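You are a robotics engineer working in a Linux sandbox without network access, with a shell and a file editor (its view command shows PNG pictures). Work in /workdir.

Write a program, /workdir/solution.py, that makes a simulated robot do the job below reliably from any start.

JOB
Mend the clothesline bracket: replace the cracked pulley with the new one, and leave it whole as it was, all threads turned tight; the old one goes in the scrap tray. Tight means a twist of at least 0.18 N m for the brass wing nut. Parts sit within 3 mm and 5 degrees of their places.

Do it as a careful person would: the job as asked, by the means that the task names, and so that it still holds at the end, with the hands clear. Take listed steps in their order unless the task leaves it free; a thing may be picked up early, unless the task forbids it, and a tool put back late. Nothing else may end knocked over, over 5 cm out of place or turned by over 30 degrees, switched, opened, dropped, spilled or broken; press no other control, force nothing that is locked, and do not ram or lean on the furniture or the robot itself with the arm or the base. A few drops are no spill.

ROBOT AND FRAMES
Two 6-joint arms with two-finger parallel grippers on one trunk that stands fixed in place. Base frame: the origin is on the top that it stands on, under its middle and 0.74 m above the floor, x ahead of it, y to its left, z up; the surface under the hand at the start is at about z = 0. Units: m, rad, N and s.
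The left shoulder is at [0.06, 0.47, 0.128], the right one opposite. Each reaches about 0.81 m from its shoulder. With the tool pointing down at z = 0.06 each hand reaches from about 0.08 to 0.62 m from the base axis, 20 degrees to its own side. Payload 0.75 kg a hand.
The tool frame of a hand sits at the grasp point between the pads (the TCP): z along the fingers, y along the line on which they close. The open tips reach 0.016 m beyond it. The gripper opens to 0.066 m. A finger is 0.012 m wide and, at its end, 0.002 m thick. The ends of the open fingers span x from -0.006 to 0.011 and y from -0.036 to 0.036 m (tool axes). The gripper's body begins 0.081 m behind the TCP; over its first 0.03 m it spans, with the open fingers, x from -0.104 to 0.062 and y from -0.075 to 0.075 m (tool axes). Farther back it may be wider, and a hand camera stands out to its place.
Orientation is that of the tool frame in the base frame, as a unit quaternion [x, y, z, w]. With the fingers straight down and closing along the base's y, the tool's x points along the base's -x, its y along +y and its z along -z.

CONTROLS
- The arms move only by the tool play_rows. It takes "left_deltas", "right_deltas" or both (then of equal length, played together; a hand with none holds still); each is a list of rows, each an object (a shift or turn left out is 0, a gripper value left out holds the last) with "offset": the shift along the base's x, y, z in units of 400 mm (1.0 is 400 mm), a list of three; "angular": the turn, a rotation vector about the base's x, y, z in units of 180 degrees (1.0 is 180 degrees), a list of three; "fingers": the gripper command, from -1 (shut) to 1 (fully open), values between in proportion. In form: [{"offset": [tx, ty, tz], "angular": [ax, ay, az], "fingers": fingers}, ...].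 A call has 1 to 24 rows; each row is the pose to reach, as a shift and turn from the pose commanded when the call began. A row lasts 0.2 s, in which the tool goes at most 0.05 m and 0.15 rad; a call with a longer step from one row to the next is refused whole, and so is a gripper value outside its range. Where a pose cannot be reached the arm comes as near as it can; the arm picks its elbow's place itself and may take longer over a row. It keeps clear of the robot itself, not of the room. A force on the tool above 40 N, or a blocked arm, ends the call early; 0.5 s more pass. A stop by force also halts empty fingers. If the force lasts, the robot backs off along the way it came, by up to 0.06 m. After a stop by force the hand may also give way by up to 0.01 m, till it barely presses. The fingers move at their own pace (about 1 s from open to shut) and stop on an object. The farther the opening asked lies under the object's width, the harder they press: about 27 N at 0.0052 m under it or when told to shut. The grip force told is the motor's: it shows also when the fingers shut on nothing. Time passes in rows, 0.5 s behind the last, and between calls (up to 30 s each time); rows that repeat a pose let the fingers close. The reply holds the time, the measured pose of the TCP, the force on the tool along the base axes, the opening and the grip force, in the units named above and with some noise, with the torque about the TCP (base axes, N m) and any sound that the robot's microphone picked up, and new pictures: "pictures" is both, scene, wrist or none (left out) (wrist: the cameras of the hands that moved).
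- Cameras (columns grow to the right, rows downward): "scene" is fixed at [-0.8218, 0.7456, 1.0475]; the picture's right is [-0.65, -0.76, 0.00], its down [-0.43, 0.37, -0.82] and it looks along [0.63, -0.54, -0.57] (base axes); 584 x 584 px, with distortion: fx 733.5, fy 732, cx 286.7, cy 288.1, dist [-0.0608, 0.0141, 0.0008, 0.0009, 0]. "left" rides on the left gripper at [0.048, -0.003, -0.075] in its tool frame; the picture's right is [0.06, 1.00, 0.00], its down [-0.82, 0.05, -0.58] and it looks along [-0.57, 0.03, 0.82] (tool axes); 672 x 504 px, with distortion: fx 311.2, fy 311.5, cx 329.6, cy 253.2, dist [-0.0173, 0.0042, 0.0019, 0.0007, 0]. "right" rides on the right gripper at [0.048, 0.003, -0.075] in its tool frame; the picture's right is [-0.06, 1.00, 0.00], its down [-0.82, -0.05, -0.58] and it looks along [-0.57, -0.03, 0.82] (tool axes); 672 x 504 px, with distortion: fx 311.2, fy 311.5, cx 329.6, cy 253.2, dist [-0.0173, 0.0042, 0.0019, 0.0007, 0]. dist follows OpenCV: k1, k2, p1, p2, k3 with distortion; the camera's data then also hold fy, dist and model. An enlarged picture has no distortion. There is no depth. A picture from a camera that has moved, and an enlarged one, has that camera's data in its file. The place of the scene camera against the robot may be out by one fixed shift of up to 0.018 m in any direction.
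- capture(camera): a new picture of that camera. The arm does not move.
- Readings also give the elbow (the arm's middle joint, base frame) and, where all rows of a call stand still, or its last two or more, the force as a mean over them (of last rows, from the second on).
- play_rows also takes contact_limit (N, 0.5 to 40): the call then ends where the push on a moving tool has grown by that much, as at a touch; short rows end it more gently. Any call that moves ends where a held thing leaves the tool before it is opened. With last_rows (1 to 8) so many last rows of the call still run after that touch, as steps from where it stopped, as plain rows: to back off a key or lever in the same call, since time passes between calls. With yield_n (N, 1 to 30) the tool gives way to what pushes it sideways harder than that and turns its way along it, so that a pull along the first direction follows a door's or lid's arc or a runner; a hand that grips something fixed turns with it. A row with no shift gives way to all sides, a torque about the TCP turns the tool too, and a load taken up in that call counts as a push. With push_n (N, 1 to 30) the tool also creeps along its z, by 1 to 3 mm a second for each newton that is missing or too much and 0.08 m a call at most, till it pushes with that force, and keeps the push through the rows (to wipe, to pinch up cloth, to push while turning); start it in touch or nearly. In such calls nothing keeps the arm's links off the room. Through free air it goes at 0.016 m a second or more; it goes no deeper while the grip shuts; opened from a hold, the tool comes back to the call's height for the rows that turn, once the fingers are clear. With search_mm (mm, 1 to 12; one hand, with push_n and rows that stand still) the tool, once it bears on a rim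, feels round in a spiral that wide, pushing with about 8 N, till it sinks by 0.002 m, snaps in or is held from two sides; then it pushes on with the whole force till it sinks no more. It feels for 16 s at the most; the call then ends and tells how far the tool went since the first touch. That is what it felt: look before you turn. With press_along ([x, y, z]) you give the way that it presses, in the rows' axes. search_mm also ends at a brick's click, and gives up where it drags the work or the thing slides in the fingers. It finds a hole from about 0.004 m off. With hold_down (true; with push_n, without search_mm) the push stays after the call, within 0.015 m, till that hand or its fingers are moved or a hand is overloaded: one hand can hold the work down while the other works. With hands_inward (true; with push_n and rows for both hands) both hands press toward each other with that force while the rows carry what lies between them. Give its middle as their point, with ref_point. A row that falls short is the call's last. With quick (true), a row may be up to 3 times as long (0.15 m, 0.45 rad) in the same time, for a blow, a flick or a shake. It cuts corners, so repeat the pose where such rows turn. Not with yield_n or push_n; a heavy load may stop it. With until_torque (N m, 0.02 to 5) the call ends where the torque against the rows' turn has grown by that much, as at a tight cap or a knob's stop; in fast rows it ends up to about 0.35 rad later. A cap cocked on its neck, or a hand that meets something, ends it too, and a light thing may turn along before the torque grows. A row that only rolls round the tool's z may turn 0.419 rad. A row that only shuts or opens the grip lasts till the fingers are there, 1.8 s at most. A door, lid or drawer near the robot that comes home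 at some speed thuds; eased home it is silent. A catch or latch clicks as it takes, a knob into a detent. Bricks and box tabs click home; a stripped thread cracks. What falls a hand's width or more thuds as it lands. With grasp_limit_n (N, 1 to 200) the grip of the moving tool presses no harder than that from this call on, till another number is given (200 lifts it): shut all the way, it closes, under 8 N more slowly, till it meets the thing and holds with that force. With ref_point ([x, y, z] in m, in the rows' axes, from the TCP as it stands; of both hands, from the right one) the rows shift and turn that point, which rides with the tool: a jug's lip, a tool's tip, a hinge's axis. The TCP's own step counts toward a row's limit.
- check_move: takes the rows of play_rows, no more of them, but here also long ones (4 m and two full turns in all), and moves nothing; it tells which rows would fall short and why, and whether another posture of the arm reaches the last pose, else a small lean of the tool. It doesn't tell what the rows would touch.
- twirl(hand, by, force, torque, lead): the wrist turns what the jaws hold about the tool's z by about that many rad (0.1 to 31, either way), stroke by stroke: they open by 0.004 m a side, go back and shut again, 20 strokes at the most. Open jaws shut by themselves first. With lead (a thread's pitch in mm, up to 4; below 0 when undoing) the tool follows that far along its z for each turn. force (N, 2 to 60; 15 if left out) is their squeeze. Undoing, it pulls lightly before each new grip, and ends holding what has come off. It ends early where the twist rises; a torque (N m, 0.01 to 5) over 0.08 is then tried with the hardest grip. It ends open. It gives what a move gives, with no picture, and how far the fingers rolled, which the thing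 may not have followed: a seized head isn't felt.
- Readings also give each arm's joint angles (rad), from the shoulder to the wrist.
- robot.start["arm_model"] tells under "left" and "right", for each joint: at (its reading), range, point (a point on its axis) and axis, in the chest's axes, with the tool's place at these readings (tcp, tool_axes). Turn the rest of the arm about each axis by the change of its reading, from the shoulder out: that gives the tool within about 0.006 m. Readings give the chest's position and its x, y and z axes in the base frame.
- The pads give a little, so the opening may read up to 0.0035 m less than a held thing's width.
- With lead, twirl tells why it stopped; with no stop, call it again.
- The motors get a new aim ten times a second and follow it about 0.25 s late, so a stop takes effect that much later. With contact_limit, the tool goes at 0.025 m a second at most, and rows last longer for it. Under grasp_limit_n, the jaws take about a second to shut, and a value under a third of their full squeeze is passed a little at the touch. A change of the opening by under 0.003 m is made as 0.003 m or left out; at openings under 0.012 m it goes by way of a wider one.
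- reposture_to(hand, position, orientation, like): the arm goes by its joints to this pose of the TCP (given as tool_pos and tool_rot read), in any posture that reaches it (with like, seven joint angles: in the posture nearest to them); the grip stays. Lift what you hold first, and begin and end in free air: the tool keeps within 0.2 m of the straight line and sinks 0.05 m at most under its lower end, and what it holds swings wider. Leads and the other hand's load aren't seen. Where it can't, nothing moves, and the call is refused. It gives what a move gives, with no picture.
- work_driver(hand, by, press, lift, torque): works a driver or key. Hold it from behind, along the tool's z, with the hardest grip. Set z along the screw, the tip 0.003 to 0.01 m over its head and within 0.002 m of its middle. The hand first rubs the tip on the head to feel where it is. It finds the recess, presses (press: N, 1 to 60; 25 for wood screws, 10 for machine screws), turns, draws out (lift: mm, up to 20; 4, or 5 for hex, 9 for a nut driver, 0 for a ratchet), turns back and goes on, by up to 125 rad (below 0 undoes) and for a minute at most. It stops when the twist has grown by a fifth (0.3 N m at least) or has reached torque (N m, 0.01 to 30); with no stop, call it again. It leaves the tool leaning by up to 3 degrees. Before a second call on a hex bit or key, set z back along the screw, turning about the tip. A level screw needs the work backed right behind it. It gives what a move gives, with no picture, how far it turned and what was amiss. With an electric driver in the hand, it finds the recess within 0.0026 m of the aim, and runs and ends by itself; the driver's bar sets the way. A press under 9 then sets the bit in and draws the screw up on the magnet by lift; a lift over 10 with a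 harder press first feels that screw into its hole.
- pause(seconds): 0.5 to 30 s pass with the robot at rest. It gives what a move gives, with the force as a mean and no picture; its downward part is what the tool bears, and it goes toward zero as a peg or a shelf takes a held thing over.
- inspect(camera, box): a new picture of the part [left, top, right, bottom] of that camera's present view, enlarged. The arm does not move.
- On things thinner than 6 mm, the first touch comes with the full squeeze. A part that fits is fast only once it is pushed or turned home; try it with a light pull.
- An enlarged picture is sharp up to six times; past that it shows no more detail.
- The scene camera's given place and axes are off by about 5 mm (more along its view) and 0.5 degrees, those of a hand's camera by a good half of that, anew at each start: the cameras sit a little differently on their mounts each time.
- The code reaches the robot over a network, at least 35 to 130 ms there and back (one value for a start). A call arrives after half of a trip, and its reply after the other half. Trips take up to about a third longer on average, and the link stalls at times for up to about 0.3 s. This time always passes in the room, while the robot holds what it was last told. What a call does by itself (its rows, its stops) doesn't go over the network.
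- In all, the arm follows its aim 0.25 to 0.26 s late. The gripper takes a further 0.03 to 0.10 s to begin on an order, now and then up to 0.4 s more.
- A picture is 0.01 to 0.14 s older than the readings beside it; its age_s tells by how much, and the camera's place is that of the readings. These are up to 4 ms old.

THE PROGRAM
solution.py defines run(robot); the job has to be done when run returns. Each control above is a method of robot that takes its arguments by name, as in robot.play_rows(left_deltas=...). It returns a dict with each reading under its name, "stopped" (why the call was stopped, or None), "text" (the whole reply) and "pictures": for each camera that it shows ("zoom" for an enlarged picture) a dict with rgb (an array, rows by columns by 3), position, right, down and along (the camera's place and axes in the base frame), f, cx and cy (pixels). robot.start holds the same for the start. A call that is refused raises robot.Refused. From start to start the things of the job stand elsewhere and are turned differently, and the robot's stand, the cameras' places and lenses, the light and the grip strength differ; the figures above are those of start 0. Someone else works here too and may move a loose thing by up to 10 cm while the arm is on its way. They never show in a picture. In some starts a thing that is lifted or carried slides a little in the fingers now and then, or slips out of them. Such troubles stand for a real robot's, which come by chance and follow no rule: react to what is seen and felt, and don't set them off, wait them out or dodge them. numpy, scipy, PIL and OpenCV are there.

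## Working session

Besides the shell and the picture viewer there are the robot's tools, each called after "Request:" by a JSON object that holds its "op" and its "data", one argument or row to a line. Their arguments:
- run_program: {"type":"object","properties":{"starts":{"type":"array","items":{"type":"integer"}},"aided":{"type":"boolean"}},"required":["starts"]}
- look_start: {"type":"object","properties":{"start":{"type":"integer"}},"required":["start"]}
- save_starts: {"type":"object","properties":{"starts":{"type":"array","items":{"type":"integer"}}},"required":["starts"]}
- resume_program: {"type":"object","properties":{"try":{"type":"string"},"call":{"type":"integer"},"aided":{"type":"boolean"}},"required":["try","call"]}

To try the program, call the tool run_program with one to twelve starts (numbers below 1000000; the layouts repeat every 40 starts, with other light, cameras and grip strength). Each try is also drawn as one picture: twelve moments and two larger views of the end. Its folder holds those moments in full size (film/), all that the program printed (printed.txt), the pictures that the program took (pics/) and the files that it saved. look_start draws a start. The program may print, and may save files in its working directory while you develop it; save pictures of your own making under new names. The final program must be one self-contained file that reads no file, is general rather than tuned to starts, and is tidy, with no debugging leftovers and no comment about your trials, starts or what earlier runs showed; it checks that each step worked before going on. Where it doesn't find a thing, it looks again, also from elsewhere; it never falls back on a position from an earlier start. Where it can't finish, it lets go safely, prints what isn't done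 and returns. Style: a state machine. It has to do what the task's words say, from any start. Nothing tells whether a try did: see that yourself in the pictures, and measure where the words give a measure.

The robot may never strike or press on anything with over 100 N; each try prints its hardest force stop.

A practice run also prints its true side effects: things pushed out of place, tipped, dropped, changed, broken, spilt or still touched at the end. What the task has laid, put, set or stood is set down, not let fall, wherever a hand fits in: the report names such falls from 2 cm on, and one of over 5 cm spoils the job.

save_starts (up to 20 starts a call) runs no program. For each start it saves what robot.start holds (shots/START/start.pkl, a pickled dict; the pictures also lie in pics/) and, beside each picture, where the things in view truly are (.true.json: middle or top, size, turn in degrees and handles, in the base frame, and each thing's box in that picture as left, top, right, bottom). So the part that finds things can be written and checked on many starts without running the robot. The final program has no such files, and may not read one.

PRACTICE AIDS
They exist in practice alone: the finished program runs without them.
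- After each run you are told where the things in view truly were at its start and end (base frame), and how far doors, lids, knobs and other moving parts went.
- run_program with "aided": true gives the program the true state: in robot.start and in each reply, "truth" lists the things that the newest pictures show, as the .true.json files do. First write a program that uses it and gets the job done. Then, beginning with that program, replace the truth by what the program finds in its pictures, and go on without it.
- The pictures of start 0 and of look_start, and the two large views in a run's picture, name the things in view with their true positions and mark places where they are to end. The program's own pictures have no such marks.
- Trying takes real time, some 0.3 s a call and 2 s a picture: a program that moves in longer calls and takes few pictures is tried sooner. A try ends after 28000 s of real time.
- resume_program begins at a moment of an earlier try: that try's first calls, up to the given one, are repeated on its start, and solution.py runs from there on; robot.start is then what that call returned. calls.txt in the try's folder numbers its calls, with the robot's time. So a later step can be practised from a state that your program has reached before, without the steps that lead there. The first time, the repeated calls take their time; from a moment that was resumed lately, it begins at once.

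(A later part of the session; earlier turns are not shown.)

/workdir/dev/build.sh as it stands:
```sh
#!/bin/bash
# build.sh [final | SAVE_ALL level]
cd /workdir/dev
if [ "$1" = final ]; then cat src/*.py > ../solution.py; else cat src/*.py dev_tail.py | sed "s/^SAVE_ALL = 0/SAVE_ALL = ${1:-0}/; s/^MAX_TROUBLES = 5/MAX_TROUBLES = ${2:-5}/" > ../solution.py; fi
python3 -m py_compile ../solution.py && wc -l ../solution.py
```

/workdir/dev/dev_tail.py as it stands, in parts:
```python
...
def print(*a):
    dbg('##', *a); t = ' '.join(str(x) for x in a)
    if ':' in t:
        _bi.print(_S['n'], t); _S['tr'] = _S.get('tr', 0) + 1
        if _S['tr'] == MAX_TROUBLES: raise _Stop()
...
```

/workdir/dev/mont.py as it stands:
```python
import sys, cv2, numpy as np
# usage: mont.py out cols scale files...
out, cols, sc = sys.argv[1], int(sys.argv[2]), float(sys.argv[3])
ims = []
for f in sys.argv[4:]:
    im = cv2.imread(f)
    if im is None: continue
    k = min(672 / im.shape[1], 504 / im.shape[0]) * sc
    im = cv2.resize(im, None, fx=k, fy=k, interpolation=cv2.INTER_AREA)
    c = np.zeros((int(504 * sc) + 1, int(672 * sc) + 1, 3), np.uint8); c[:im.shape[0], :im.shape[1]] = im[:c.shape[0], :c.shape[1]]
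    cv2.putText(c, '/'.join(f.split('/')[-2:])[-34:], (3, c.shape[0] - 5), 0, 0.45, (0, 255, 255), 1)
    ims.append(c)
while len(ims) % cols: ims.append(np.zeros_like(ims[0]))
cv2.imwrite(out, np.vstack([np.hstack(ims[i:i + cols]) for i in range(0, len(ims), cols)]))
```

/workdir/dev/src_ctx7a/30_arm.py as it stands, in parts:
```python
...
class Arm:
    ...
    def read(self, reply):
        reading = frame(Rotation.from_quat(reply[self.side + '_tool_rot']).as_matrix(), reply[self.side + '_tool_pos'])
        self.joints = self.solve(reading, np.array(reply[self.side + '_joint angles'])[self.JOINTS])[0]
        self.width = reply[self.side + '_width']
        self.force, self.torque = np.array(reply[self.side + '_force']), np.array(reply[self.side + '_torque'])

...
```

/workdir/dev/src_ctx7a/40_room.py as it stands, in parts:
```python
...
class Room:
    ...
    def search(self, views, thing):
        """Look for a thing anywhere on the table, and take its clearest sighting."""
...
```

```bash
cd /workdir/runs/029_start216; python3 - <<'E'
import cv2, glob, numpy as np
fs = sorted(glob.glob('film/*'))
ims = [cv2.imread(f) for f in fs]
ref = cv2.cvtColor(ims[1], cv2.COLOR_BGR2GRAY)
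x0, y0, x1, y1 = 120+35, 110, 120+90, 200
t = ref[y0:y1, x0:x1]
for f, im in zip(fs, ims):
    g = cv2.cvtColor(im, cv2.COLOR_BGR2GRAY)
    r = cv2.matchTemplate(g, t, cv2.TM_CCOEFF_NORMED); _, m, _, p = cv2.minMaxLoc(r)
    print(f, round(m, 2), p[0] - x0, p[1] - y0)
E
cd /workdir/dev; f=$(ls ../runs/027_start4*/dbg.txt | head -1); grep -n "## tighten" $f; awk '/## tighten/{c++} c>=2' $f | grep -E "twist|follow wing" | tail -40 | cut -c1-200; awk '/## unscrew/{c++} c==1' $f | grep -E "twist|follow wing" | head -8 | cut -c1-200
```

```text
film/00_0s.png 0.59 188 10
film/01_41s.png 1.0 0 0
film/02_121s.png 1.0 0 0
film/03_171s.png 1.0 0 0
film/04_276s.png 1.0 0 0
film/05_385s.png 0.98 0 0
film/06_595s.png 0.98 0 0
film/07_827s.png 0.84 -3 -1
film/08_1019s.png 0.83 -3 -1
film/09_1203s.png 0.84 -3 -1
film/10_1490s.png 0.82 -3 -1
film/11_1712s.png 0.82 -3 0
553: 618 1160.1 ## tighten wing nut
659: 738 1438.2 ## tighten wing nut
 765 1499.3   follow wing nut True ['0.98/114', '0.98/114'] [194.4, -10.0, 93.7] y-88 t1.5 d [-0.0, 0.1, -0.3] tool [1.1, 0.3, 21.5] TRUE [195.0, -15.0, 104.0] y92 t0 err [-0.9, 4.9, 0.2]
 768 1509.9    twist -3.15 Tz 0.13 F [0.7, 0.6, 0.9] w 0.0133 j7 2.88
 776 1525.9   follow wing nut True ['0.99/115', '0.99/116'] [194.4, -9.9, 93.0] y96 t1.6 d [0.0, 0.1, -0.7] tool [-0.6, -0.3, 19.7] TRUE [195.0, -15.0, 104.0] y-85 t0 err [-0.9, 5.0, -0.5]
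 778 1529.8   follow wing nut True ['0.98/115', '0.98/115'] [194.5, -10.0, 93.2] y95 t1.8 d [0.1, -0.1, 0.2] tool [1.5, -0.2, 20.3] TRUE [195.0, -15.0, 104.0] y-85 t0 err [-0.9, 5.0, -0.3]
 781 1539.9    twist -3.22 Tz 0.08 F [-0.4, -2.3, -0.3] w 0.0135 j7 2.88
 789 1555.7   follow wing nut True ['0.99/115', '0.99/115'] [194.4, -10.0, 92.7] y-88 t1.6 d [-0.1, -0.0, -0.5] tool [-0.6, 0.9, 19.4] TRUE [195.0, -15.0, 103.0] y92 t0 err [-0.9, 4.9, 0.2]
 793 1566.6   follow wing nut True ['0.98/113', '0.98/113'] [194.4, -10.1, 92.9] y-88 t1.5 d [0.0, -0.1, 0.1] tool [0.5, 0.7, 20.3] TRUE [195.0, -15.0, 103.0] y92 t0 err [-0.9, 4.9, 0.4]
 796 1576.5    twist -3.17 Tz 0.08 F [-0.1, -2.1, 1.4] w 0.0135 j7 2.88
 803 1589.0   follow wing nut True ['0.97/111', '0.97/111'] [194.4, -10.0, 92.3] y92 t1.7 d [0.0, 0.1, -0.6] tool [-0.2, -0.4, 21.2] TRUE [195.0, -15.0, 103.0] y-89 t0 err [-0.9, 4.9, -0.2]
 805 1598.2    twist -3.15 Tz 0.1 F [-1.6, -5.8, 0.3] w 0.0133 j7 2.87
 810 1606.8   follow wing nut True ['0.97/113', '0.97/114'] [194.5, -9.9, 91.8] y-85 t1.9 d [0.1, 0.1, -0.5] tool [2.1, 0.2, 20.2] TRUE [195.0, -15.0, 102.0] y95 t0 err [-0.8, 5.0, 0.3]
 812 1617.0    twist -3.18 Tz 0.11 F [-1.1, -3.0, -1.0] w 0.0133 j7 2.87
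 817 1625.2   follow wing nut True ['0.98/113', '0.98/113'] [194.5, -9.8, 91.2] y101 t1.8 d [-0.0, 0.2, -0.6] tool [0.1, 0.8, 21.7] TRUE [195.0, -15.0, 102.0] y-80 t0 err [-0.8, 5.1, -0.3]
 819 1629.2   follow wing nut True ['0.99/116', '0.99/116'] [194.5, -9.9, 91.2] y101 t1.8 d [0.0, -0.1, 0.1] tool [1.4, 0.7, 19.8] TRUE [195.0, -15.0, 102.0] y-80 t0 err [-0.8, 5.0, -0.3]
 821 1639.4    twist -3.22 Tz 0.1 F [1.1, 3.0, -0.2] w 0.0125 j7 2.88
 826 1648.0   follow wing nut True ['0.97/111', '0.97/111'] [194.5, -9.6, 90.3] y-67 t1.7 d [0.0, 0.3, -1.0] tool [0.4, -0.7, 21.1] TRUE [195.0, -15.0, 101.0] y113 t0 err [-0.8, 5.3, -0.2]
 828 1658.3    twist -3.23 Tz 0.08 F [-0.4, -2.9, 0.3] w 0.0125 j7 2.88
 835 1673.8   follow wing nut True ['0.96/113', '0.95/112'] [194.5, -9.8, 90.0] y113 t1.7 d [0.0, -0.2, -0.2] tool [0.4, 0.5, 18.7] TRUE [195.0, -15.0, 101.0] y-67 t0 err [-0.8, 5.2, -0.5]
 837 1678.1   follow wing nut True ['0.97/112', '0.97/112'] [194.6, -9.7, 89.8] y113 t1.7 d [0.0, 0.1, -0.2] tool [1.0, 0.6, 19.5] TRUE [195.0, -15.0, 101.0] y-67 t0 err [-0.7, 5.3, -0.7]
 839 1688.0    twist -3.22 Tz 0.11 F [-1.1, -1.4, -0.4] w 0.0125 j7 2.88
 846 1703.3   follow wing nut True ['0.97/114', '0.97/114'] [194.5, -9.6, 89.3] y-67 t1.5 d [-0.1, 0.1, -0.5] tool [1.9, 0.3, 20.3] TRUE [195.0, -15.0, 100.0] y112 t0 err [-0.8, 5.4, -0.2]
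 848 1714.0    twist -3.22 Tz 0.08 F [-1.2, -4.7, 0.2] w 0.0125 j7 2.87
 855 1729.5   follow wing nut True ['0.92/108', '0.92/108'] [194.5, -9.6, 88.8] y113 t1.5 d [0.0, -0.0, -0.5] tool [1.2, -0.1, 19.4] TRUE [195.0, -15.0, 100.0] y-67 t0 err [-0.7, 5.3, -0.7]
 857 1738.5    twist -3.22 Tz 0.1 F [-1.3, -3.7, -0.4] w 0.0125 j7 2.88
 863 1750.8   follow wing nut True ['0.82/109', '0.82/109'] [194.6, -9.5, 88.2] y-67 t1.6 d [0.1, 0.1, -0.7] tool [0.8, -0.5, 20.6] TRUE [195.0, -15.0, 99.0] y113 t0 err [-0.7, 5.4, -0.3]
 865 1761.5    twist -3.22 Tz 0.12 F [-0.3, -1.9, 0.5] w 0.0125 j7 2.88
 870 1769.9   follow wing nut True ['0.86/113', '0.86/113'] [194.6, -9.6, 88.0] y113 t1.8 d [0.0, -0.1, -0.1] tool [0.5, 0.5, 21.2] TRUE [195.0, -15.0, 99.0] y-67 t0 err [-0.7, 5.2, -0.5]
 872 1777.3    twist -3.22 Tz -0.17 F [-0.2, -0.1, 0.6] w 0.0125 j7 0.73
 873 1778.1    twist -0.06 Tz 0.22 F [2.0, 3.8, 1.5] w 0.0125 j7 0.78
 874 1778.9    twist -0.06 Tz 0.23 F [-0.8, -2.6, -0.3] w 0.0125 j7 0.83
 875 1779.7    twist -0.06 Tz 0.27 F [-1.1, -5.9, -0.3] w 0.0127 j7 0.90
 876 1780.5    twist -0.06 Tz 0.28 F [1.2, -0.2, 0.7] w 0.013 j7 0.96
 877 1781.3    twist -0.06 Tz 0.31 F [-0.9, -4.5, -0.1] w 0.013 j7 1.01
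 878 1782.1    twist -0.06 Tz 0.38 F [0.3, -1.3, 1.2] w 0.013 j7 1.07
 879 1782.9    twist -0.06 Tz 0.35 F [-2.5, -6.6, 0.0] w 0.0133 j7 1.13
 880 1783.7    twist -0.06 Tz 0.42 F [-1.4, -5.7, -0.3] w 0.0133 j7 1.19
 881 1784.5    twist -0.06 Tz 0.48 F [-1.6, -5.8, 0.4] w 0.0133 j7 1.25
 882 1785.3    twist -0.06 Tz 0.49 F [-1.0, -6.4, -0.2] w 0.0135 j7 1.31
 888 1791.1   follow wing nut True ['0.92/55', '0.44/27'] [197.8, -189.4, 83.4] y-129 t0.9 d [1.3, -0.6, -4.6] tool [-3.5, -6.5, 137.4] TRUE [195.0, -195.0, 99.0] y50 t0 err [2.7, 5.6, -5.1]
 892 1794.9   follow wing nut True ['0.93/42', '1.00/41'] [196.7, -7.4, 84.7] y36 t0.5 d [2.1, 2.5, -3.3] tool [-33.9, 5.8, 142.6] TRUE [195.0, -15.0, 99.0] y-143 t0 err [1.7, 7.7, -3.8]
  40   77.2   follow wing nut True ['0.86/62', '0.88/45'] [200.3, -192.9, 83.8] y91 t1.4 d [2.0, 1.0, -4.2] tool [-1.4, 7.7, 99.7] TRUE [195.0, -195.0, 99.0] y-90 t0 err [5.0, 2.0, -4.7]
  44   87.0   follow wing nut True ['0.85/94', '0.85/94'] [198.1, -193.9, 87.0] y90 t0.6 d [-2.1, -0.8, 3.2] tool [0.5, -3.6, 47.8] TRUE [195.0, -195.0, 99.0] y-90 t0 err [3.2, 1.2, -1.5]
  48   98.4   follow wing nut True ['0.86/120', '0.86/120'] [198.1, -193.5, 88.0] y91 t1.2 d [0.0, 0.3, 1.0] tool [2.4, -1.0, 19.9] TRUE [195.0, -195.0, 99.0] y-90 t0 err [3.2, 1.7, -0.5]
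  50  106.4    twist 3.15 Tz -0.06 F [-3.1, -0.6, -2.7] w 0.0133 j7 -0.42
  55  114.8   follow wing nut True ['0.86/120', '0.86/120'] [198.3, -193.4, 88.5] y-91 t0.7 d [0.1, 0.0, 0.5] tool [2.4, -1.3, 19.6] TRUE [195.0, -195.0, 99.0] y88 t0 err [3.3, 1.7, 0.0]
  57  122.5    twist 3.15 Tz -0.08 F [-1.0, 3.7, -0.1] w 0.0133 j7 -0.41
  62  130.7   follow wing nut True ['0.98/114', '0.98/114'] [198.2, -193.4, 89.0] y88 t0.5 d [-0.1, -0.0, 0.5] tool [1.5, -2.2, 20.0] TRUE [195.0, -195.0, 100.0] y-92 t0 err [3.2, 1.7, -0.5]
  64  138.8    twist 3.17 Tz -0.15 F [-0.7, 1.0, -0.7] w 0.0133 j7 -0.41
```

```bash
cd /workdir/dev; ./build.sh 1 6
```

```text
1655 ../solution.py
```

Request:
{"op": "run_program", "data": {
  "starts": [216,237,238,231],
  "aided": true
}}

```text
start 216: the program ran to its end; ended at 1760 s after 901 calls; force stops 0; side effects: none; picture: runs/030_start216/film.png
truly, at the start (base frame, m): pulley middle [0.195, -0.015, 0.068], turned -90.0 degrees; pulley middle [0.247, -0.375, 0.009], turned 115.0 degrees; pulley middle [0.195, -0.195, 0.068], turned -90.0 degrees; keeper bar middle [0.195, -0.105, 0.083], turned -90.0 degrees; brass wing nut middle [0.195, -0.015, 0.099], turned -90.0 degrees; brass wing nut middle [0.195, -0.195, 0.099], turned -90.0 degrees; cracked pulley middle [0.195, -0.105, 0.068], turned -90.0 degrees; scrap tray top [0.23, 0.195, 0.004], turned -86.0 degrees; leaflet middle [0.435, -0.107, 0.133], turned -87.0 degrees; scrap tray middle [0.23, 0.195, 0.014], turned -86.0 degrees
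truly, at the end (base frame, m): pulley middle [0.195, -0.015, 0.068], turned -90.0 degrees; pulley middle [0.195, -0.105, 0.068], turned -166.0 degrees; pulley middle [0.195, -0.195, 0.068], turned -90.0 degrees; keeper bar middle [0.195, -0.104, 0.083], turned -90.0 degrees; brass wing nut middle [0.195, -0.015, 0.099], turned -138.0 degrees; brass wing nut middle [0.195, -0.195, 0.099], turned 53.0 degrees; cracked pulley middle [0.23, 0.199, 0.013], turned -169.0 degrees; scrap tray top [0.23, 0.195, 0.004], turned -86.0 degrees; scrap tray middle [0.23, 0.195, 0.014], turned -86.0 degrees; leaflet middle [0.435, -0.107, 0.133], turned -87.0 degrees
324 lay_aside: the keeper bar slipped in the fingers
901 Done: the bracket is mended.
calls 901 time 1759.8

start 237: the program ran to its end; ended at 1920 s after 977 calls; force stops 0; side effects: none; picture: runs/030_start237/film.png
truly, at the start (base frame, m): pulley middle [0.295, -0.015, 0.068], turned -90.0 degrees; pulley middle [0.11, -0.001, 0.009], turned 149.0 degrees; pulley middle [0.295, -0.195, 0.068], turned -90.0 degrees; keeper bar middle [0.295, -0.105, 0.083], turned -90.0 degrees; brass wing nut middle [0.295, -0.015, 0.099], turned -90.0 degrees; brass wing nut middle [0.295, -0.195, 0.099], turned -90.0 degrees; cracked pulley middle [0.295, -0.105, 0.068], turned -90.0 degrees; scrap tray top [0.33, 0.195, 0.004], turned -86.0 degrees; scrap tray middle [0.33, 0.195, 0.014], turned -86.0 degrees; leaflet middle [0.552, -0.226, 0.133], turned -75.0 degrees
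truly, at the end (base frame, m): pulley middle [0.295, -0.015, 0.068], turned -90.0 degrees; pulley middle [0.295, -0.104, 0.068], turned 103.0 degrees; pulley middle [0.295, -0.195, 0.068], turned -90.0 degrees; keeper bar middle [0.295, -0.105, 0.083], turned -90.0 degrees; brass wing nut middle [0.295, -0.015, 0.099], turned 48.0 degrees; brass wing nut middle [0.295, -0.195, 0.099], turned 34.0 degrees; cracked pulley middle [0.33, 0.197, 0.013], turned -109.0 degrees; scrap tray top [0.33, 0.195, 0.004], turned -86.0 degrees; scrap tray middle [0.33, 0.195, 0.014], turned -86.0 degrees; leaflet middle [0.552, -0.226, 0.133], turned -75.0 degrees
394 scrap: the scrap tray does not stay in its place
502 mount: no hand can get at the keeper bar
977 Done: the bracket is mended.
calls 977 time 1919.5

start 238: the program ran to its end; ended at 1767 s after 887 calls; force stops 0; side effects: none; picture: runs/030_start238/film.png
truly, at the start (base frame, m): pulley middle [0.195, -0.015, 0.068], turned -90.0 degrees; pulley middle [0.046, -0.296, 0.009], turned 179.0 degrees; pulley middle [0.195, -0.195, 0.068], turned -90.0 degrees; keeper bar middle [0.195, -0.105, 0.083], turned -90.0 degrees; brass wing nut middle [0.195, -0.015, 0.099], turned -90.0 degrees; brass wing nut middle [0.195, -0.195, 0.099], turned -90.0 degrees; cracked pulley middle [0.195, -0.105, 0.068], turned -90.0 degrees; scrap tray top [0.23, 0.195, 0.004], turned -86.0 degrees; leaflet middle [0.478, -0.198, 0.133], turned -80.0 degrees; scrap tray middle [0.23, 0.195, 0.014], turned -86.0 degrees
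truly, at the end (base frame, m): pulley middle [0.195, -0.015, 0.068], turned -90.0 degrees; pulley middle [0.195, -0.105, 0.068], turned 27.0 degrees; pulley middle [0.195, -0.195, 0.068], turned -90.0 degrees; keeper bar middle [0.195, -0.104, 0.083], turned -90.0 degrees; brass wing nut middle [0.195, -0.015, 0.099], turned 39.0 degrees; brass wing nut middle [0.195, -0.195, 0.099], turned 50.0 degrees; cracked pulley middle [0.23, 0.199, 0.013], turned -173.0 degrees; scrap tray top [0.229, 0.199, 0.004], turned -86.0 degrees; scrap tray middle [0.229, 0.199, 0.014], turned -86.0 degrees; leaflet middle [0.478, -0.198, 0.133], turned -80.0 degrees
416 mount: the new pulley slipped in the fingers
887 Done: the bracket is mended.
calls 887 time 1766.8

start 231: the program ran to its end; ended at 1971 s after 913 calls; force stops 0; side effects: none; picture: runs/030_start231/film.png
truly, at the start (base frame, m): pulley middle [0.195, -0.015, 0.068], turned -90.0 degrees; pulley middle [0.297, -0.059, 0.009], turned -90.0 degrees; pulley middle [0.195, -0.195, 0.068], turned -90.0 degrees; keeper bar middle [0.195, -0.105, 0.083], turned -90.0 degrees; brass wing nut middle [0.195, -0.015, 0.099], turned -90.0 degrees; brass wing nut middle [0.195, -0.195, 0.099], turned -90.0 degrees; cracked pulley middle [0.195, -0.105, 0.068], turned -90.0 degrees; scrap tray top [0.23, 0.195, 0.004], turned -86.0 degrees; scrap tray middle [0.23, 0.195, 0.014], turned -86.0 degrees; leaflet middle [0.526, -0.066, 0.133], turned -72.0 degrees
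truly, at the end (base frame, m): pulley middle [0.195, -0.015, 0.068], turned -90.0 degrees; pulley middle [0.196, -0.105, 0.068], turned -15.0 degrees; pulley middle [0.195, -0.195, 0.068], turned -90.0 degrees; keeper bar middle [0.195, -0.105, 0.083], turned -90.0 degrees; brass wing nut middle [0.195, -0.015, 0.099], turned -132.0 degrees; brass wing nut middle [0.195, -0.195, 0.099], turned 48.0 degrees; cracked pulley middle [0.232, 0.198, 0.013], turned -173.0 degrees; scrap tray top [0.23, 0.196, 0.004], turned -86.0 degrees; scrap tray middle [0.23, 0.196, 0.014], turned -86.0 degrees
913 Done: the bracket is mended.
calls 913 time 1970.7
```

```bash
cd /workdir/dev; python3 scan.py 030; cat > tight.py <<'E'
import sys, re, glob, numpy as np
for f in sorted(sum((glob.glob(f'/workdir/runs/{r}_start*/dbg.txt') for r in sys.argv[1:]), [])):
    L = open(f).read().split('\n'); on = False; out = []; cur = ''
    for l in L:
        if '##' in l:
            if cur: out.append(cur); cur = ''
            on = 'tighten' in l or 'inspect' in l
        if not on: continue
        m = re.search(r'twist (\S+) Tz (\S+) F (.*?\]) w (\S+) j7 (\S+)', l)
        if m: cur += (' |%s@%s' % (m[2], m[5]) if float(m[1]) < -0.07 else ' %s' % m[2][1:])
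        m = re.search(r'follow wing.*TRUE \[(.*?)\] y(\S+)', l)
        if m and (float(m[1].split(',')[2]) < 99.5) and not cur.endswith('y%d' % ((-90 - int(m[2]) + 90) % 180 - 90)): cur += ' y%d' % ((-90 - int(m[2]) + 90) % 180 - 90)
    if cur: out.append(cur)
    print(f.split('/')[-2]); [print('    ', o[-190:]) for o in out]
E
python3 tight.py 030 027 | cut -c1-200
```

```text
030_start216 ERR@330 keeper [-4.0, -1.0, 21.0]; slide@360 keeper [0.1, 0.0, 2.0] t0
030_start231 
030_start237 ERR@346 keeper [88.0, 4.0, 1.0]; ERR@379 scrap  [6.0, 18.0, -10.0]; ERR@389 scrap  [6.0, 18.0, -10.0]; ERR@394 scrap  [-6.0, -9.0, -16.0]; FAIL@436 follow scrap
030_start238 slide@326 keeper [0.2, 0.0, 3.3] t0; slide@465 new pu [-1.2, -0.2, -1.6] t6; slide@582 wing n [-0.4, -0.2, 3.7] t0
027_start145
      |0.09@2.73 |0.1@2.72 |0.09@2.72 |0.14@2.74 |0.1@2.72 |0.12@2.72 |0.07@2.72 |0.04@2.72 |0.05@2.73 |0.09@2.72 |0.04@2.72 y-2 |0.14@2.72 y-2 |-0.25@0.41 .23 .36 .33 .33 .33 .44 .46
     0.07@2.91 |0.12@2.92 |0.17@2.92 |0.07@2.91 |0.08@2.92 |0.08@2.91 |0.08@2.92 |0.09@2.91 |0.07@2.91 |0.1@2.91 y-4 |0.09@2.91 y-4 |-0.29@0.58 .24 .37 .42 .41 .49 y35 |-0.15@0.82 .29 .33 .41 .51
      y35 y37
027_start150
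     0.09@2.60 |0.14@2.60 |0.15@2.60 |0.11@2.59 |0.14@2.59 |0.13@2.59 |0.13@2.59 |0.08@2.59 |0.11@2.59 y-2 |0.16@2.60 y-2 |-0.13@0.31 .31 .34 .4 .4 .45 .47 .51 y36 |-0.08@0.55 .36 .34 .43 .54 .58
     0.43 |0.14@-0.43 |0.09@-0.43 |0.12@-0.43 |0.13@-0.43 |0.13@-0.44 |0.09@-0.43 |0.11@-0.44 |0.11@-0.44 |0.14@-0.43 |0.08@-0.44 y-24 |0.14@-0.44 y-24 |-0.19@1.76 .27 .31 .31 .39 .42 .45 .48 .52
      y42 y51
027_start153
     0.11@2.46 |0.15@2.45 |0.14@2.46 |0.12@2.45 |0.11@2.45 |0.16@2.46 |0.16@2.46 |0.13@2.45 |0.14@2.45 |0.17@2.45 |0.14@2.44 y-23 |0.1@2.44 y-23 |-0.16@0.32 .26 .31 .31 .33 .4 .38 .39 .43 .49 .55
      |0.08@2.67 |0.12@2.67 |0.12@2.67 |0.13@2.67 |0.11@2.67 |0.13@2.68 |0.13@2.67 |0.12@2.67 |0.14@2.66 |0.15@2.66 |0.09@2.67 y-5 |0.08@2.67 y-21 |-0.16@0.54 .29 .28 .29 .33 .32 .33 .44 .47 .5
      y54 y52
027_start41
      |0.09@2.70 |0.11@2.71 |0.12@2.70 |0.11@2.70 |0.11@2.69 |0.11@2.70 |0.1@2.70 |0.06@2.70 |0.12@2.70 |0.1@2.70 |0.07@2.69 y-4 |0.15@2.70 y-5 |-0.18@0.32 .22 .28 .27 .27 .29 .33 .37 .43 .45 .51
     |0.11@2.88 |0.13@2.88 |0.08@2.88 |0.08@2.88 |0.1@2.87 |0.11@2.87 |0.1@2.88 |0.08@2.88 |0.11@2.88 |0.08@2.87 |0.1@2.88 y-23 |0.12@2.88 y-23 |-0.17@0.73 .22 .23 .27 .28 .31 .38 .35 .42 .48 .49
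      y40 y53
027_start42
      |0.1@2.70 |0.13@2.70 |0.08@2.70 |0.11@2.70 |0.13@2.70 |0.14@2.70 |0.09@2.70 |0.14@2.70 |0.15@2.69 |0.11@2.69 |0.07@2.70 y-4 |0.15@2.69 y-5 |-0.19@0.29 .29 .31 .3 .39 .41 .47 .52 .52
      |0.1@2.86 |0.14@2.87 |0.13@2.87 |0.09@2.87 |0.1@2.86 |0.1@2.87 |0.13@2.87 |0.11@2.86 |0.11@2.86 |0.08@2.87 |0.1@2.87 y-23 |0.13@2.87 y-23 |-0.14@0.48 .27 .29 .34 .39 .43 .42 .49 .47
      y39 y35
027_start45
      |0.11@2.72 |0.07@2.73 |0.12@2.72 |0.13@2.73 |0.1@2.73 |0.09@2.73 |0.1@2.72 |0.13@2.73 |0.11@2.73 |0.09@2.73 |0.1@2.72 y-23 |0.11@2.73 y-23 |-0.09@0.40 .22 .26 .28 .36 .34 .4 .48 .52
     .75 |0.11@2.75 |0.1@2.76 |0.09@2.75 |0.12@2.75 |0.08@2.75 |0.08@2.75 |0.11@2.75 |0.14@2.75 y-31 |0.12@2.75 y-31 |-0.14@0.49 .22 .29 .24 .27 .35 .38 .44 .46 .48 y36 |-0.09@0.81 .31 .4 .51 .55
      y37 y40
027_start46
027_start47
      |0.13@2.59 |0.14@2.59 |0.14@2.59 |0.14@2.59 |0.11@2.58 |0.09@2.59 |0.12@2.59 |0.13@2.59 |0.13@2.59 |0.11@2.59 |0.11@2.58 y-23 |0.11@2.59 y-23 |-0.07@0.31 .28 .28 .32 .34 .33 .42 .45 .5
      |0.13@2.82 |0.14@2.82 |0.12@2.82 |0.13@2.82 |0.11@2.82 |0.09@2.82 |0.1@2.82 |0.12@2.82 |0.11@2.82 |0.11@2.82 |0.15@2.82 y-24 |0.14@2.82 y-24 |-0.12@0.57 .29 .3 .29 .29 .36 .38 .42 .48 .52
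      y38 y43
027_start48
      |0.09@2.72 |0.12@2.72 |0.13@2.73 |0.13@2.73 |0.1@2.73 |0.05@2.73 |0.1@2.73 |0.09@2.73 |0.11@2.72 |0.1@2.73 |0.12@2.72 y-23 |0.08@2.73 y-23 |-0.09@0.41 .25 .26 .31 .31 .31 .38 .43 .45 .49
      |0.1@2.75 |0.07@2.76 |0.09@2.75 |0.11@2.75 |0.07@2.75 |0.12@2.76 |0.09@2.75 |0.1@2.75 |0.09@2.75 |0.08@2.75 |0.07@2.76 y-15 |0.11@2.75 y-14 |-0.19@0.73 .24 .24 .32 .31 .36 .41 .42 .45 .48
      y40 y52
027_start49
      |0.13@2.71 |0.16@2.71 |0.14@2.70 |0.17@2.70 |0.15@2.71 |0.13@2.70 |0.16@2.71 |0.2@2.71 |0.12@2.71 |0.19@2.71 |0.11@2.71 y-3 |0.19@2.70 y-4 |-0.16@0.35 .32 .33 .36 .38 .42 .44 .51 .51 .6
      |0.13@2.88 |0.14@2.89 |0.14@2.88 |0.14@2.89 |0.11@2.88 |0.11@2.89 |0.15@2.88 |0.11@2.88 |0.11@2.88 |0.13@2.88 |0.13@2.88 y-23 |0.15@2.88 y-23 |-0.21@0.46 .24 .28 .31 .32 .38 .38 .44 .47 .52
      y41 y36
027_start50
      |0.13@2.74 |0.15@2.75 |0.16@2.75 |0.18@2.75 |0.15@2.74 |0.13@2.75 |0.16@2.74 |0.12@2.75 |0.17@2.75 |0.15@2.75 |0.14@2.75 y-2 |0.19@2.74 y-2 |-0.21@0.46 .29 .35 .33 .36 .37 .42 .46 .52 .55
      |0.12@2.78 |0.15@2.78 |0.13@2.78 |0.15@2.78 |0.12@2.77 |0.11@2.78 |0.15@2.77 |0.11@2.78 |0.15@2.77 |0.12@2.78 |0.15@2.77 y-6 |0.12@2.78 y-6 |-0.28@0.82 .2 .29 .34 .37 .36 .4 .44 .49 .53
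      y42 y53
027_start51
      |0.12@2.72 |0.1@2.72 |0.12@2.71 |0.1@2.71 |0.11@2.72 |0.14@2.72 |0.14@2.71 |0.12@2.72 |0.13@2.71 |0.11@2.72 |0.1@2.71 y-1 |0.13@2.71 y-2 |-0.07@0.59 .23 .26 .26 .31 .38 .45 .43 .51 .57
     0.12@2.86 |0.11@2.86 |0.12@2.86 |0.09@2.86 |0.12@2.86 |0.11@2.86 |0.11@2.86 |0.08@2.86 |0.1@2.86 |0.12@2.86 |0.11@2.86 y-23 |0.1@2.86 y-23 |-0.12@0.46 .24 .27 .26 .29 .31 .23 .39 .43 .47 .51
      y50 y38
030_start216
      |0.08@2.74 |0.12@2.74 |0.15@2.74 |0.14@2.73 |0.11@2.73 |0.14@2.73 |0.12@2.74 |0.11@2.74 |0.13@2.73 |0.08@2.74 |0.08@2.73 y-3 |0.11@2.74 y-3 |-0.08@0.38 .29 .26 .32 .32 .38 .42 .45 .47 .49
      |0.11@2.77 |0.1@2.77 |0.1@2.76 |0.07@2.77 |0.08@2.76 |0.1@2.77 |0.09@2.76 |0.12@2.77 |0.11@2.77 |0.07@2.77 |0.08@2.77 y-31 |0.09@2.77 y-30 |-0.11@0.72 .25 .28 .24 .25 .3 .35 .34 .45 .47
      y37 y48
030_start231
     0.13@2.68 |0.11@2.68 |0.14@2.69 |0.1@2.68 |0.16@2.68 |0.15@2.68 |0.14@2.68 |0.12@2.69 |0.13@2.68 |0.12@2.68 |0.16@2.68 y-23 |0.13@2.68 y-23 |-0.13@0.35 .26 .23 .29 .3 .37 .36 .42 .49 .48 .54
     0.09@2.88 |0.12@2.88 |0.09@2.88 |0.1@2.88 |0.1@2.88 |0.15@2.88 |0.13@2.88 |0.16@2.88 y-24 |0.11@2.88 y-24 |-0.11@0.47 .23 .28 .31 .31 .34 .35 .41 .44 .47 .51 y38 |-0.06@-2.27 .29 .31 .51 .58
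      y42
030_start237
     0.09@2.38 |0.14@2.38 |0.11@2.37 |0.13@2.38 |0.15@2.38 |0.16@2.37 |0.12@2.39 |0.13@2.37 |0.11@2.38 |0.16@2.38 |0.14@2.37 y-2 |0.13@2.38 y-2 |-0.19@0.29 .28 .29 .32 .32 .34 .37 .41 .46 .49 .59
      |0.11@2.62 |0.13@2.62 |0.12@2.62 |0.11@2.62 |0.11@2.61 |0.12@2.62 |0.13@2.62 |0.08@2.62 |0.12@2.61 |0.11@2.62 |0.13@2.61 y-1 |0.18@2.62 y0 |-0.2@0.34 .27 .33 .31 .35 .39 .37 .47 .46 .53
      y56 y42
030_start238
      |0.16@2.66 |0.09@2.67 |0.16@2.66 |0.17@2.66 |0.11@2.67 |0.15@2.66 |0.12@2.67 |0.11@2.67 |0.12@2.68 |0.13@2.67 |0.1@2.67 y-23 |0.09@2.67 y-23 |-0.14@0.34 .26 .28 .29 .29 .31 .35 .42 .46 .52
     0.09@2.82 |0.13@2.83 |0.11@2.83 |0.1@2.82 |0.14@2.83 |0.08@2.83 |0.06@2.82 |0.09@2.82 |0.12@2.82 |0.12@2.83 |0.13@2.83 y-23 |0.08@2.82 y-23 |-0.12@0.64 .24 .3 .27 .31 .24 .35 .39 .42 .49 .51
      y40 y51
```

```bash
cd /workdir/runs/030_start237; awk -v a=345 -v b=400 '$1>=a && $1<=b' dbg.txt | grep -v align | cut -c1-210; echo; awk -v a=480 -v b=520 '$1>=a && $1<=b' dbg.txt | grep -v align | cut -c1-210
```

```text
 345  722.9    rise in tool axes [-2.5, 1.2, -50.5] F [0.5, 0.3, -2.2]
 346  722.9   follow keeper bar True ['0.60/123', '0.72/89', '0.75/101', '0.37/98', '0.48/101'] [383.6, -335.7, 1.0] y-179 t0.0 d [84.0, 3.9, -0.0] tool [90.0, -1.7, 68.0] TRUE [296.0, -340.0, 5.0] y0 t0 err [8
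 346  722.9 ## scrap cracked pulley
 353  722.9  plan put none 0.1s
 353  722.9  plan put none 0.1s
 353  722.9  plan put none 0.1s
 353  722.9  plan put none 0.1s
 354  722.9  plan put left 2.60 [334.9, 198.3, 20.2] y-175 t30.0 [0. 0. 1.] 0.4s
 354  722.9  plan put none 0.1s
 355  722.9  plan put left 2.13 [323.0, 197.3, 22.5] y-175 t30.0 [0. 0. 1.] 0.4s
 355  722.9  plan transfer left 1.98 [299.9, -93.6, 75.2] y-89 t30.0 [0. 0. 1.] 2.0s
 356  722.9   route right [[297, -340, 74], [250, -400, 300], [250, -400, 300]] 0.8s
 359  734.3   route left [[244, 399, 308], [300, -94, 150], [300, -94, 150]] 0.6s
 361  739.2   follow cracked pulley True ['0.97/91', '0.97/91'] [299.0, -100.8, 55.4] y91 t0.1 d [-0.1, -1.0, -3.6] tool [-22.9, 7.5, 83.3] TRUE [295.0, -105.0, 68.0] y-90 t0 err [4.0, 4.2, -3.6]
 364  750.6    settle 3 [298.9, -92.8, 97.7] y-89 t29.9 [0.2, 0.9, -3.8] F [-0.2, 0.6, -1.7]
 365  750.6   follow cracked pulley True ['0.92/125', '0.90/123'] [298.7, -100.5, 56.0] y89 t0.4 d [-0.0, -0.2, 0.6] tool [-7.6, 0.5, 39.0] TRUE [295.0, -105.0, 68.0] y-90 t0 err [3.7, 4.5, -3.0]
 368  761.6    settle 3 [298.7, -92.6, 72.3] y-91 t29.9 [0.3, -1.0, 1.7] F [0.2, 1.4, 0.5]
 369  761.6   follow cracked pulley True ['0.95/143', '0.95/142'] [298.4, -99.6, 53.8] y89 t0.8 d [-0.2, 0.8, -2.2] tool [-0.8, -0.1, 19.7] TRUE [295.0, -105.0, 68.0] y-90 t0 err [3.4, 5.3, -5.2]
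 371  766.4    play left 9 {'contact_limit': 22} [292.2, -96.9, 104.0] F [0.9, 0.5, -4.0] Tz -0.06 w 0.0548 
 371  766.4    shift [0.0, 0.0, 50.0] -> [0.8, 0.6, 33.0] F [0.9, 0.5, -4.0] w 0.0548 True
 372  766.4   hold cracked pulley True ['0.95/162'] [-0.1, 0.3, 19.6] y-180 t31.3 w 0.0548 at [298.5, -98.2, 87.4] y89 t3.4 TRUE [295.0, -105.0, 101.0] y-90 t2 err [3.8, 6.3, -4.7]
 373  766.4  plan put left 2.92 [316.9, 196.7, 20.8] y4 t31.3 [0. 0. 1.] 0.4s
 374  766.4   route left [[299, -91, 180], [317, 197, 180], [317, 197, 116]] 1.8s
 379  781.6   follow scrap tray True ['0.36/27', '0.86/48'] [336.3, 213.3, -10.2] y7 t0.9 d [9.3, 15.7, -10.2] tool [-57.7, -12.5, 130.3] TRUE [330.0, 195.0, 14.0] y-86 t0 err [6.3, 18.5, -10.2]
 380  781.6  plan put left 3.06 [335.0, 223.3, 10.6] y-84 t31.3 [0. 0. 1.] 0.4s
 381  781.6   route left [[317, 197, 116], [335, 223, 106], [335, 223, 106]] 1.4s
 384  794.1   follow scrap tray True ['0.57/55', '0.85/78', '0.91/121'] [324.8, 198.4, -0.4] y94 t1.4 d [-11.5, -14.9, 9.7] tool [-41.5, 14.1, 108.6] TRUE [330.0, 195.0, 14.0] y-86 t0 err [-4.9, 3.4, -0.4]
 385  794.1  plan put left 2.92 [314.7, 197.7, 20.4] y3 t31.3 [0. 0. 1.] 0.3s
 386  794.1   route left [[335, 223, 106], [315, 198, 115], [315, 198, 115]] 1.1s
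 389  806.2   follow scrap tray True ['0.28/30', '0.78/56'] [336.5, 213.1, -10.0] y7 t0.3 d [11.7, 14.7, -9.5] tool [-52.3, -8.7, 124.6] TRUE [330.0, 195.0, 14.0] y-86 t0 err [6.5, 18.2, -10.0]
 390  806.2  plan put left 3.02 [335.2, 223.1, 10.9] y-84 t31.3 [0. 0. 1.] 0.5s
 391  806.2   route left [[315, 198, 115], [335, 223, 106], [335, 223, 106]] 1.1s
 394  819.1   follow scrap tray True ['0.56/57', '0.84/79'] [324.4, 186.1, -15.9] y4 t0.5 d [-12.1, -27.1, -5.9] tool [-39.0, 15.1, 127.7] TRUE [330.0, 195.0, 14.0] y-86 t0 err [-5.5, -9.0, -15.9]
 394  819.1 ## scrap: the scrap tray does not stay in its place
 395  820.6    rise in tool axes [11.5, 1.9, -21.5] F [-0.6, -0.3, -3.9]
 396  820.6  plan put left 0.36 [351.5, 331.6, 16.8] y-90 t31.3 [0. 0. 1.] 0.5s
 397  820.6   route left [[335, 223, 136], [351, 332, 67], [351, 332, 67]] 0.4s
 399  823.4   hold cracked pulley True ['0.97/164'] [-0.4, 0.3, 19.6] y180 t31.6 w 0.0548 at [353.7, 318.0, 64.9] y91 t0.9 TRUE [356.0, 316.0, 72.0] y-87 t3 err [-2.4, 2.1, 1.9]

 480  934.7   hold new pulley True ['0.86/129'] [-2.0, -0.1, 19.2] y133 t16.0 w 0.0532 at [117.3, -10.8, 35.0] y2 t2.1 TRUE [116.0, -13.0, 45.0] y150 t1 err [1.1, 2.5, -1.0]
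 481  934.7  plan put right 0.21 [298.6, -102.5, 78.0] y90 t16.0 [0. 0. 1.] 0.1s
 482  934.7   route right [[124, -10, 150], [299, -102, 150], [299, -102, 135]] 1.1s
 486  940.4   hold new pulley True ['0.82/117'] [-2.2, -0.1, 19.3] y132 t16.4 w 0.0532 at [299.4, -92.2, 116.5] y-44 t1.0 TRUE [296.0, -98.0, 127.0] y103 t1 err [3.4, 5.9, -1.5]
 486  940.4    offset [0.5, 6.9, 57.5]
 489  951.2    settle 3 [298.9, -102.5, 111.2] y89 t16.4 [-0.3, -0.3, -2.4] F [1.2, 1.2, -1.4]
 490  951.2   hold new pulley True ['0.84/126'] [-2.1, -0.2, 19.3] y133 t16.2 w 0.0532 at [297.8, -97.7, 88.0] y-45 t0.9 TRUE [294.0, -105.0, 101.0] y103 t1 err [3.8, 7.5, -4.0]
 490  951.2    offset [-1.3, 1.2, 29.0]
 491  955.2    settle 1 [299.0, -102.2, 111.1] y89 t16.2 [-0.0, 0.4, -0.0] F [1.9, 3.0, -0.2]
 492  955.2   hold new pulley True ['0.84/126'] [-2.1, -0.1, 19.3] y132 t16.3 w 0.0532 at [298.0, -97.0, 91.5] y-44 t0.5 TRUE [294.0, -105.0, 104.0] y103 t2 err [4.0, 8.0, -3.5]
 492  955.2    offset [-1.1, 1.8, 32.5]
 495  966.1    settle 3 [299.1, -102.2, 111.1] y89 t16.3 [1.4, -0.5, 1.0] F [0.1, -0.6, -1.5]
 496  966.1   hold new pulley True ['0.85/128'] [-2.1, -0.1, 19.3] y132 t16.1 w 0.0532 at [299.1, -98.0, 92.8] y-44 t0.1 TRUE [295.0, -106.0, 106.0] y103 t3 err [4.1, 8.0, -4.2]
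 496  966.1    offset [-0.0, 0.8, 33.8]
 497  972.4    play right 2 {'push_n': 8, 'search_mm': 5} [296.1, -110.8, 76.4] F [0.5, -1.2, 3.8] Tz -0.07 w 0.0532 ['the right tool went since the first touch: [-0.0005, -0.0004, -0.0185]', 'stopped in row 2 
 498  972.4   hold new pulley True ['0.87/132'] [-2.2, -0.1, 18.9] y132 t17.1 w 0.0532 at [299.0, -97.3, 55.7] y-44 t0.4 TRUE [295.0, -105.0, 68.0] y103 t1 err [4.0, 7.8, -3.3]
 498  972.4    offset [0.0, 1.6, -3.3]
 499  974.4    play right 7 {'contact_limit': 1} [296.1, -110.8, 76.4] F [0.7, 0.7, 3.9] Tz -0.02 w 0.0532 ['stopped in row 4 (right hand): the force on the tool changed by as much as was asked; the commanded p
 499  974.4    shift [-0.0, -0.0, -6.0] -> [-0.0, -0.0, -0.0] F [0.7, 0.7, 3.9] w 0.0532 False
 501  977.1    rise in tool axes [12.1, -0.9, -43.7] F [0.8, 0.6, -3.5]
 502  977.1   follow new pulley True ['1.00/104', '1.00/104'] [299.1, -98.9, 56.3] y-45 t0.2 d [-1.0, -0.3, 0.5] tool [-14.6, 1.8, 62.2] TRUE [295.0, -104.0, 68.0] y103 t0 err [4.1, 5.1, -2.7]
 502  977.1 ## mount keeper bar
 502  977.1  plan transfer none 0.0s
 502  977.1 ## mount: no hand can get at the keeper bar
 504  980.6    rise in tool axes [17.2, 1.4, -46.0] F [0.8, 0.9, -2.4]
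 504  980.6 ## find keeper bar
 506  980.6   route right [[300, -102, 180], [384, -336, 200], [384, -336, 200]] 0.5s
 508  985.0   follow keeper bar True ['0.63/93', '1.00/96', '1.00/96', '0.78/64', '0.70/49'] [303.8, -341.0, 1.6] y-179 t0.0 d [-79.8, -5.3, 0.6] tool [70.0, -8.9, 202.4] TRUE [296.0, -340.0, 5.0] y0 t0 err [7.
 508  985.0 ## mount keeper bar
 511  985.0  plan put right 2.27 [298.9, -101.4, 96.0] y91 t0.0 [0. 0. 1.] 0.1s
 512  985.0  plan put right 2.29 [298.9, -96.8, 96.0] y-89 t0.0 [0. 0. 1.] 0.0s
 512  985.0  plan transfer right 0.05 [306.1, -341.0, 19.6] y-179 t0.0 [0. 0. 1.] 0.3s
 513  985.0   route right [[384, -336, 200], [306, -341, 95], [306, -341, 95]] 0.4s
 515  988.3   follow keeper bar True ['1.00/189', '0.67/151', '0.61/146', '1.00/189', '1.00/189'] [305.5, -338.3, 1.5] y-179 t0.3 d [1.7, 2.7, -0.1] tool [-1.4, 3.8, 97.4] TRUE [296.0, -340.0, 5.0] y0 t0 err [9
 517  996.9    settle 2 [307.7, -338.2, 37.5] y-179 t0.3 [0.8, -0.2, 0.2] F [0.1, 0.3, 0.3]
 518  996.9   follow keeper bar True ['1.00/234', '1.00/233', '0.69/185', '0.82/184', '0.82/176'] [306.6, -336.8, 0.7] y-179 t0.2 d [1.1, 1.5, -0.8] tool [1.9, 1.7, 36.9] TRUE [296.0, -340.0, 5.0] y0 t0 err [10
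 519 1001.3    settle 1 [308.8, -336.7, 18.7] y-179 t0.2 [0.4, 0.3, 0.4] F [1.1, 0.1, -0.1]
 520 1001.3   follow keeper bar True ['1.00/255', '1.00/255', '0.82/200', '0.69/201', '0.82/192'] [306.9, -336.4, -0.0] y-179 t0.2 d [0.3, 0.4, -0.7] tool [2.4, 0.2, 18.9] TRUE [296.0, -340.0, 5.0] y0 t0 err [1
```

```bash
cd /workdir/runs/030_start237; python3 ../../dev/mont.py /workdir/pics/v.png 2 1 v0346_follow.jpg v0379_follow.jpg v0384_follow.jpg v0394_follow.jpg; cd ../030_start216;  awk -v a=305 -v b=345 '$1>=a && $1<=b' dbg.txt | grep -v align | cut -c1-210
```

```text
 305  642.0    rise in tool axes [-0.0, -2.5, -47.1] F [0.3, -0.3, -4.1]
 306  642.0   follow wing nut True ['0.98/82', '0.98/82'] [97.9, -69.7, 1.8] y180 t0.4 d [-0.1, -0.2, 0.7] tool [2.1, 4.5, 66.9] TRUE [100.0, -78.0, 11.0] y0 t0 err [-2.1, 8.3, 1.3]
 306  642.0 ## lay_aside keeper bar
 308  642.0  plan transfer right 3.04 [194.7, -101.1, 96.0] y-90 t0.0 [0. 0. 1.] 0.2s
 309  642.0   route right [[101, -68, 120], [195, -101, 171], [195, -101, 171]] 0.6s
 312  647.9   follow keeper bar True ['0.97/177'] [194.7, -103.6, 78.1] y90 t0.1 d [-0.0, -0.1, 0.1] tool [-5.5, -4.4, 83.9] TRUE [195.0, -105.0, 83.0] y-90 t0 err [-0.4, 1.4, 0.1]
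 314  656.2    settle 2 [194.7, -101.3, 114.1] y-90 t0.1 [0.4, 1.2, -0.1] F [1.0, 2.6, -0.4]
 315  656.2   follow keeper bar True ['0.96/206'] [194.6, -103.7, 78.1] y90 t0.1 d [0.0, 0.0, -0.0] tool [2.5, -0.6, 36.0] TRUE [195.0, -105.0, 83.0] y-90 t0 err [-0.4, 1.3, 0.1]
 318  667.3    settle 3 [194.6, -101.4, 96.1] y-90 t0.1 [-0.5, -1.1, -1.3] F [-0.6, 0.1, -1.0]
 319  667.3   follow keeper bar True ['0.93/221'] [194.6, -103.7, 78.0] y90 t0.1 d [0.0, 0.0, -0.1] tool [0.6, -1.6, 16.9] TRUE [195.0, -105.0, 83.0] y-90 t0 err [-0.4, 1.3, 0.0]
 321  674.9    settle 2 [194.6, -101.4, 96.0] y-90 t0.1 [1.1, 0.4, -0.3] F [0.7, 2.1, -0.1]
 322  674.9   follow keeper bar True ['0.93/219'] [194.6, -103.7, 78.0] y90 t0.2 d [0.0, 0.0, -0.0] tool [2.5, -0.8, 17.9] TRUE [195.0, -105.0, 83.0] y-90 t0 err [-0.4, 1.3, -0.0]
 324  679.6    play right 9 {'contact_limit': 22} [187.3, -96.5, 133.0] F [0.6, 0.7, 1.0] Tz -0.02 w 0.0 ['stopped in row 8 (right hand): the held thing left the tool; the commanded pose is now the measured one
 324  679.6 ## lay_aside: the keeper bar slipped in the fingers
 326  682.7    rise in tool axes [2.1, -0.1, -41.6] F [0.0, 1.3, -3.1]
 326  682.7 ## find keeper bar
 328  682.7   route right [[196, -103, 180], [195, -106, 200], [195, -106, 200]] 0.5s
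 330  687.0   follow keeper bar True ['0.41/120', '0.46/140', '0.47/142', '0.34/107', '0.38/111', '0.46/140', '0.70/198', '0.47/144', '0.50/135'] [190.3, -106.3, 98.9] y89 t13.9 d [-4.4, -0.4, -13.8] tool [6.5,
 330  687.0 ## lay_aside keeper bar
 332  687.0  plan transfer right 2.07 [194.5, -107.9, 116.5] y89 t13.9 [0.24 0.04 0.97] 0.1s
 333  687.0   route right [[195, -106, 200], [212, -105, 189], [212, -105, 189]] 0.6s
 335  694.9   follow keeper bar True ['0.05/8', '0.74/134', '0.71/133', '0.80/138', '0.67/125'] [197.7, -115.0, 79.8] y90 t3.1 d [7.4, -8.8, -19.1] tool [1.2, 14.1, 109.4] TRUE [195.0, -105.0, 83.0] y-90 t0 err
 335  694.9 ## lay_aside keeper bar
 337  694.9  plan transfer right 4.45 [197.0, -116.7, 97.9] y90 t3.1 [0. 0. 1.] 0.1s
 338  694.9   route right [[212, -105, 189], [197, -117, 173], [197, -117, 173]] 0.4s
 340  698.1   follow keeper bar True ['0.87/147', '0.67/143', '0.96/157', '0.81/145', '0.84/134'] [194.7, -102.4, 80.4] y90 t0.0 d [-3.0, 12.6, 0.6] tool [13.0, -3.5, 91.8] TRUE [195.0, -105.0, 83.0] y-90 t0 er
 340  698.1 ## lay_aside keeper bar
 342  698.1  plan transfer right 3.04 [194.7, -104.7, 98.4] y90 t0.0 [0. 0. 1.] 0.1s
 343  698.1   route right [[195, -111, 175], [195, -105, 173], [195, -105, 173]] 0.3s
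 345  700.9   follow keeper bar True ['0.95/158', '0.68/147', '0.95/158', '0.81/148', '0.59/120'] [194.8, -102.7, 80.4] y90 t0.1 d [0.1, -0.3, -0.1] tool [8.9, 1.6, 93.2] TRUE [195.0, -105.0, 83.0] y-90 t0 err 
```

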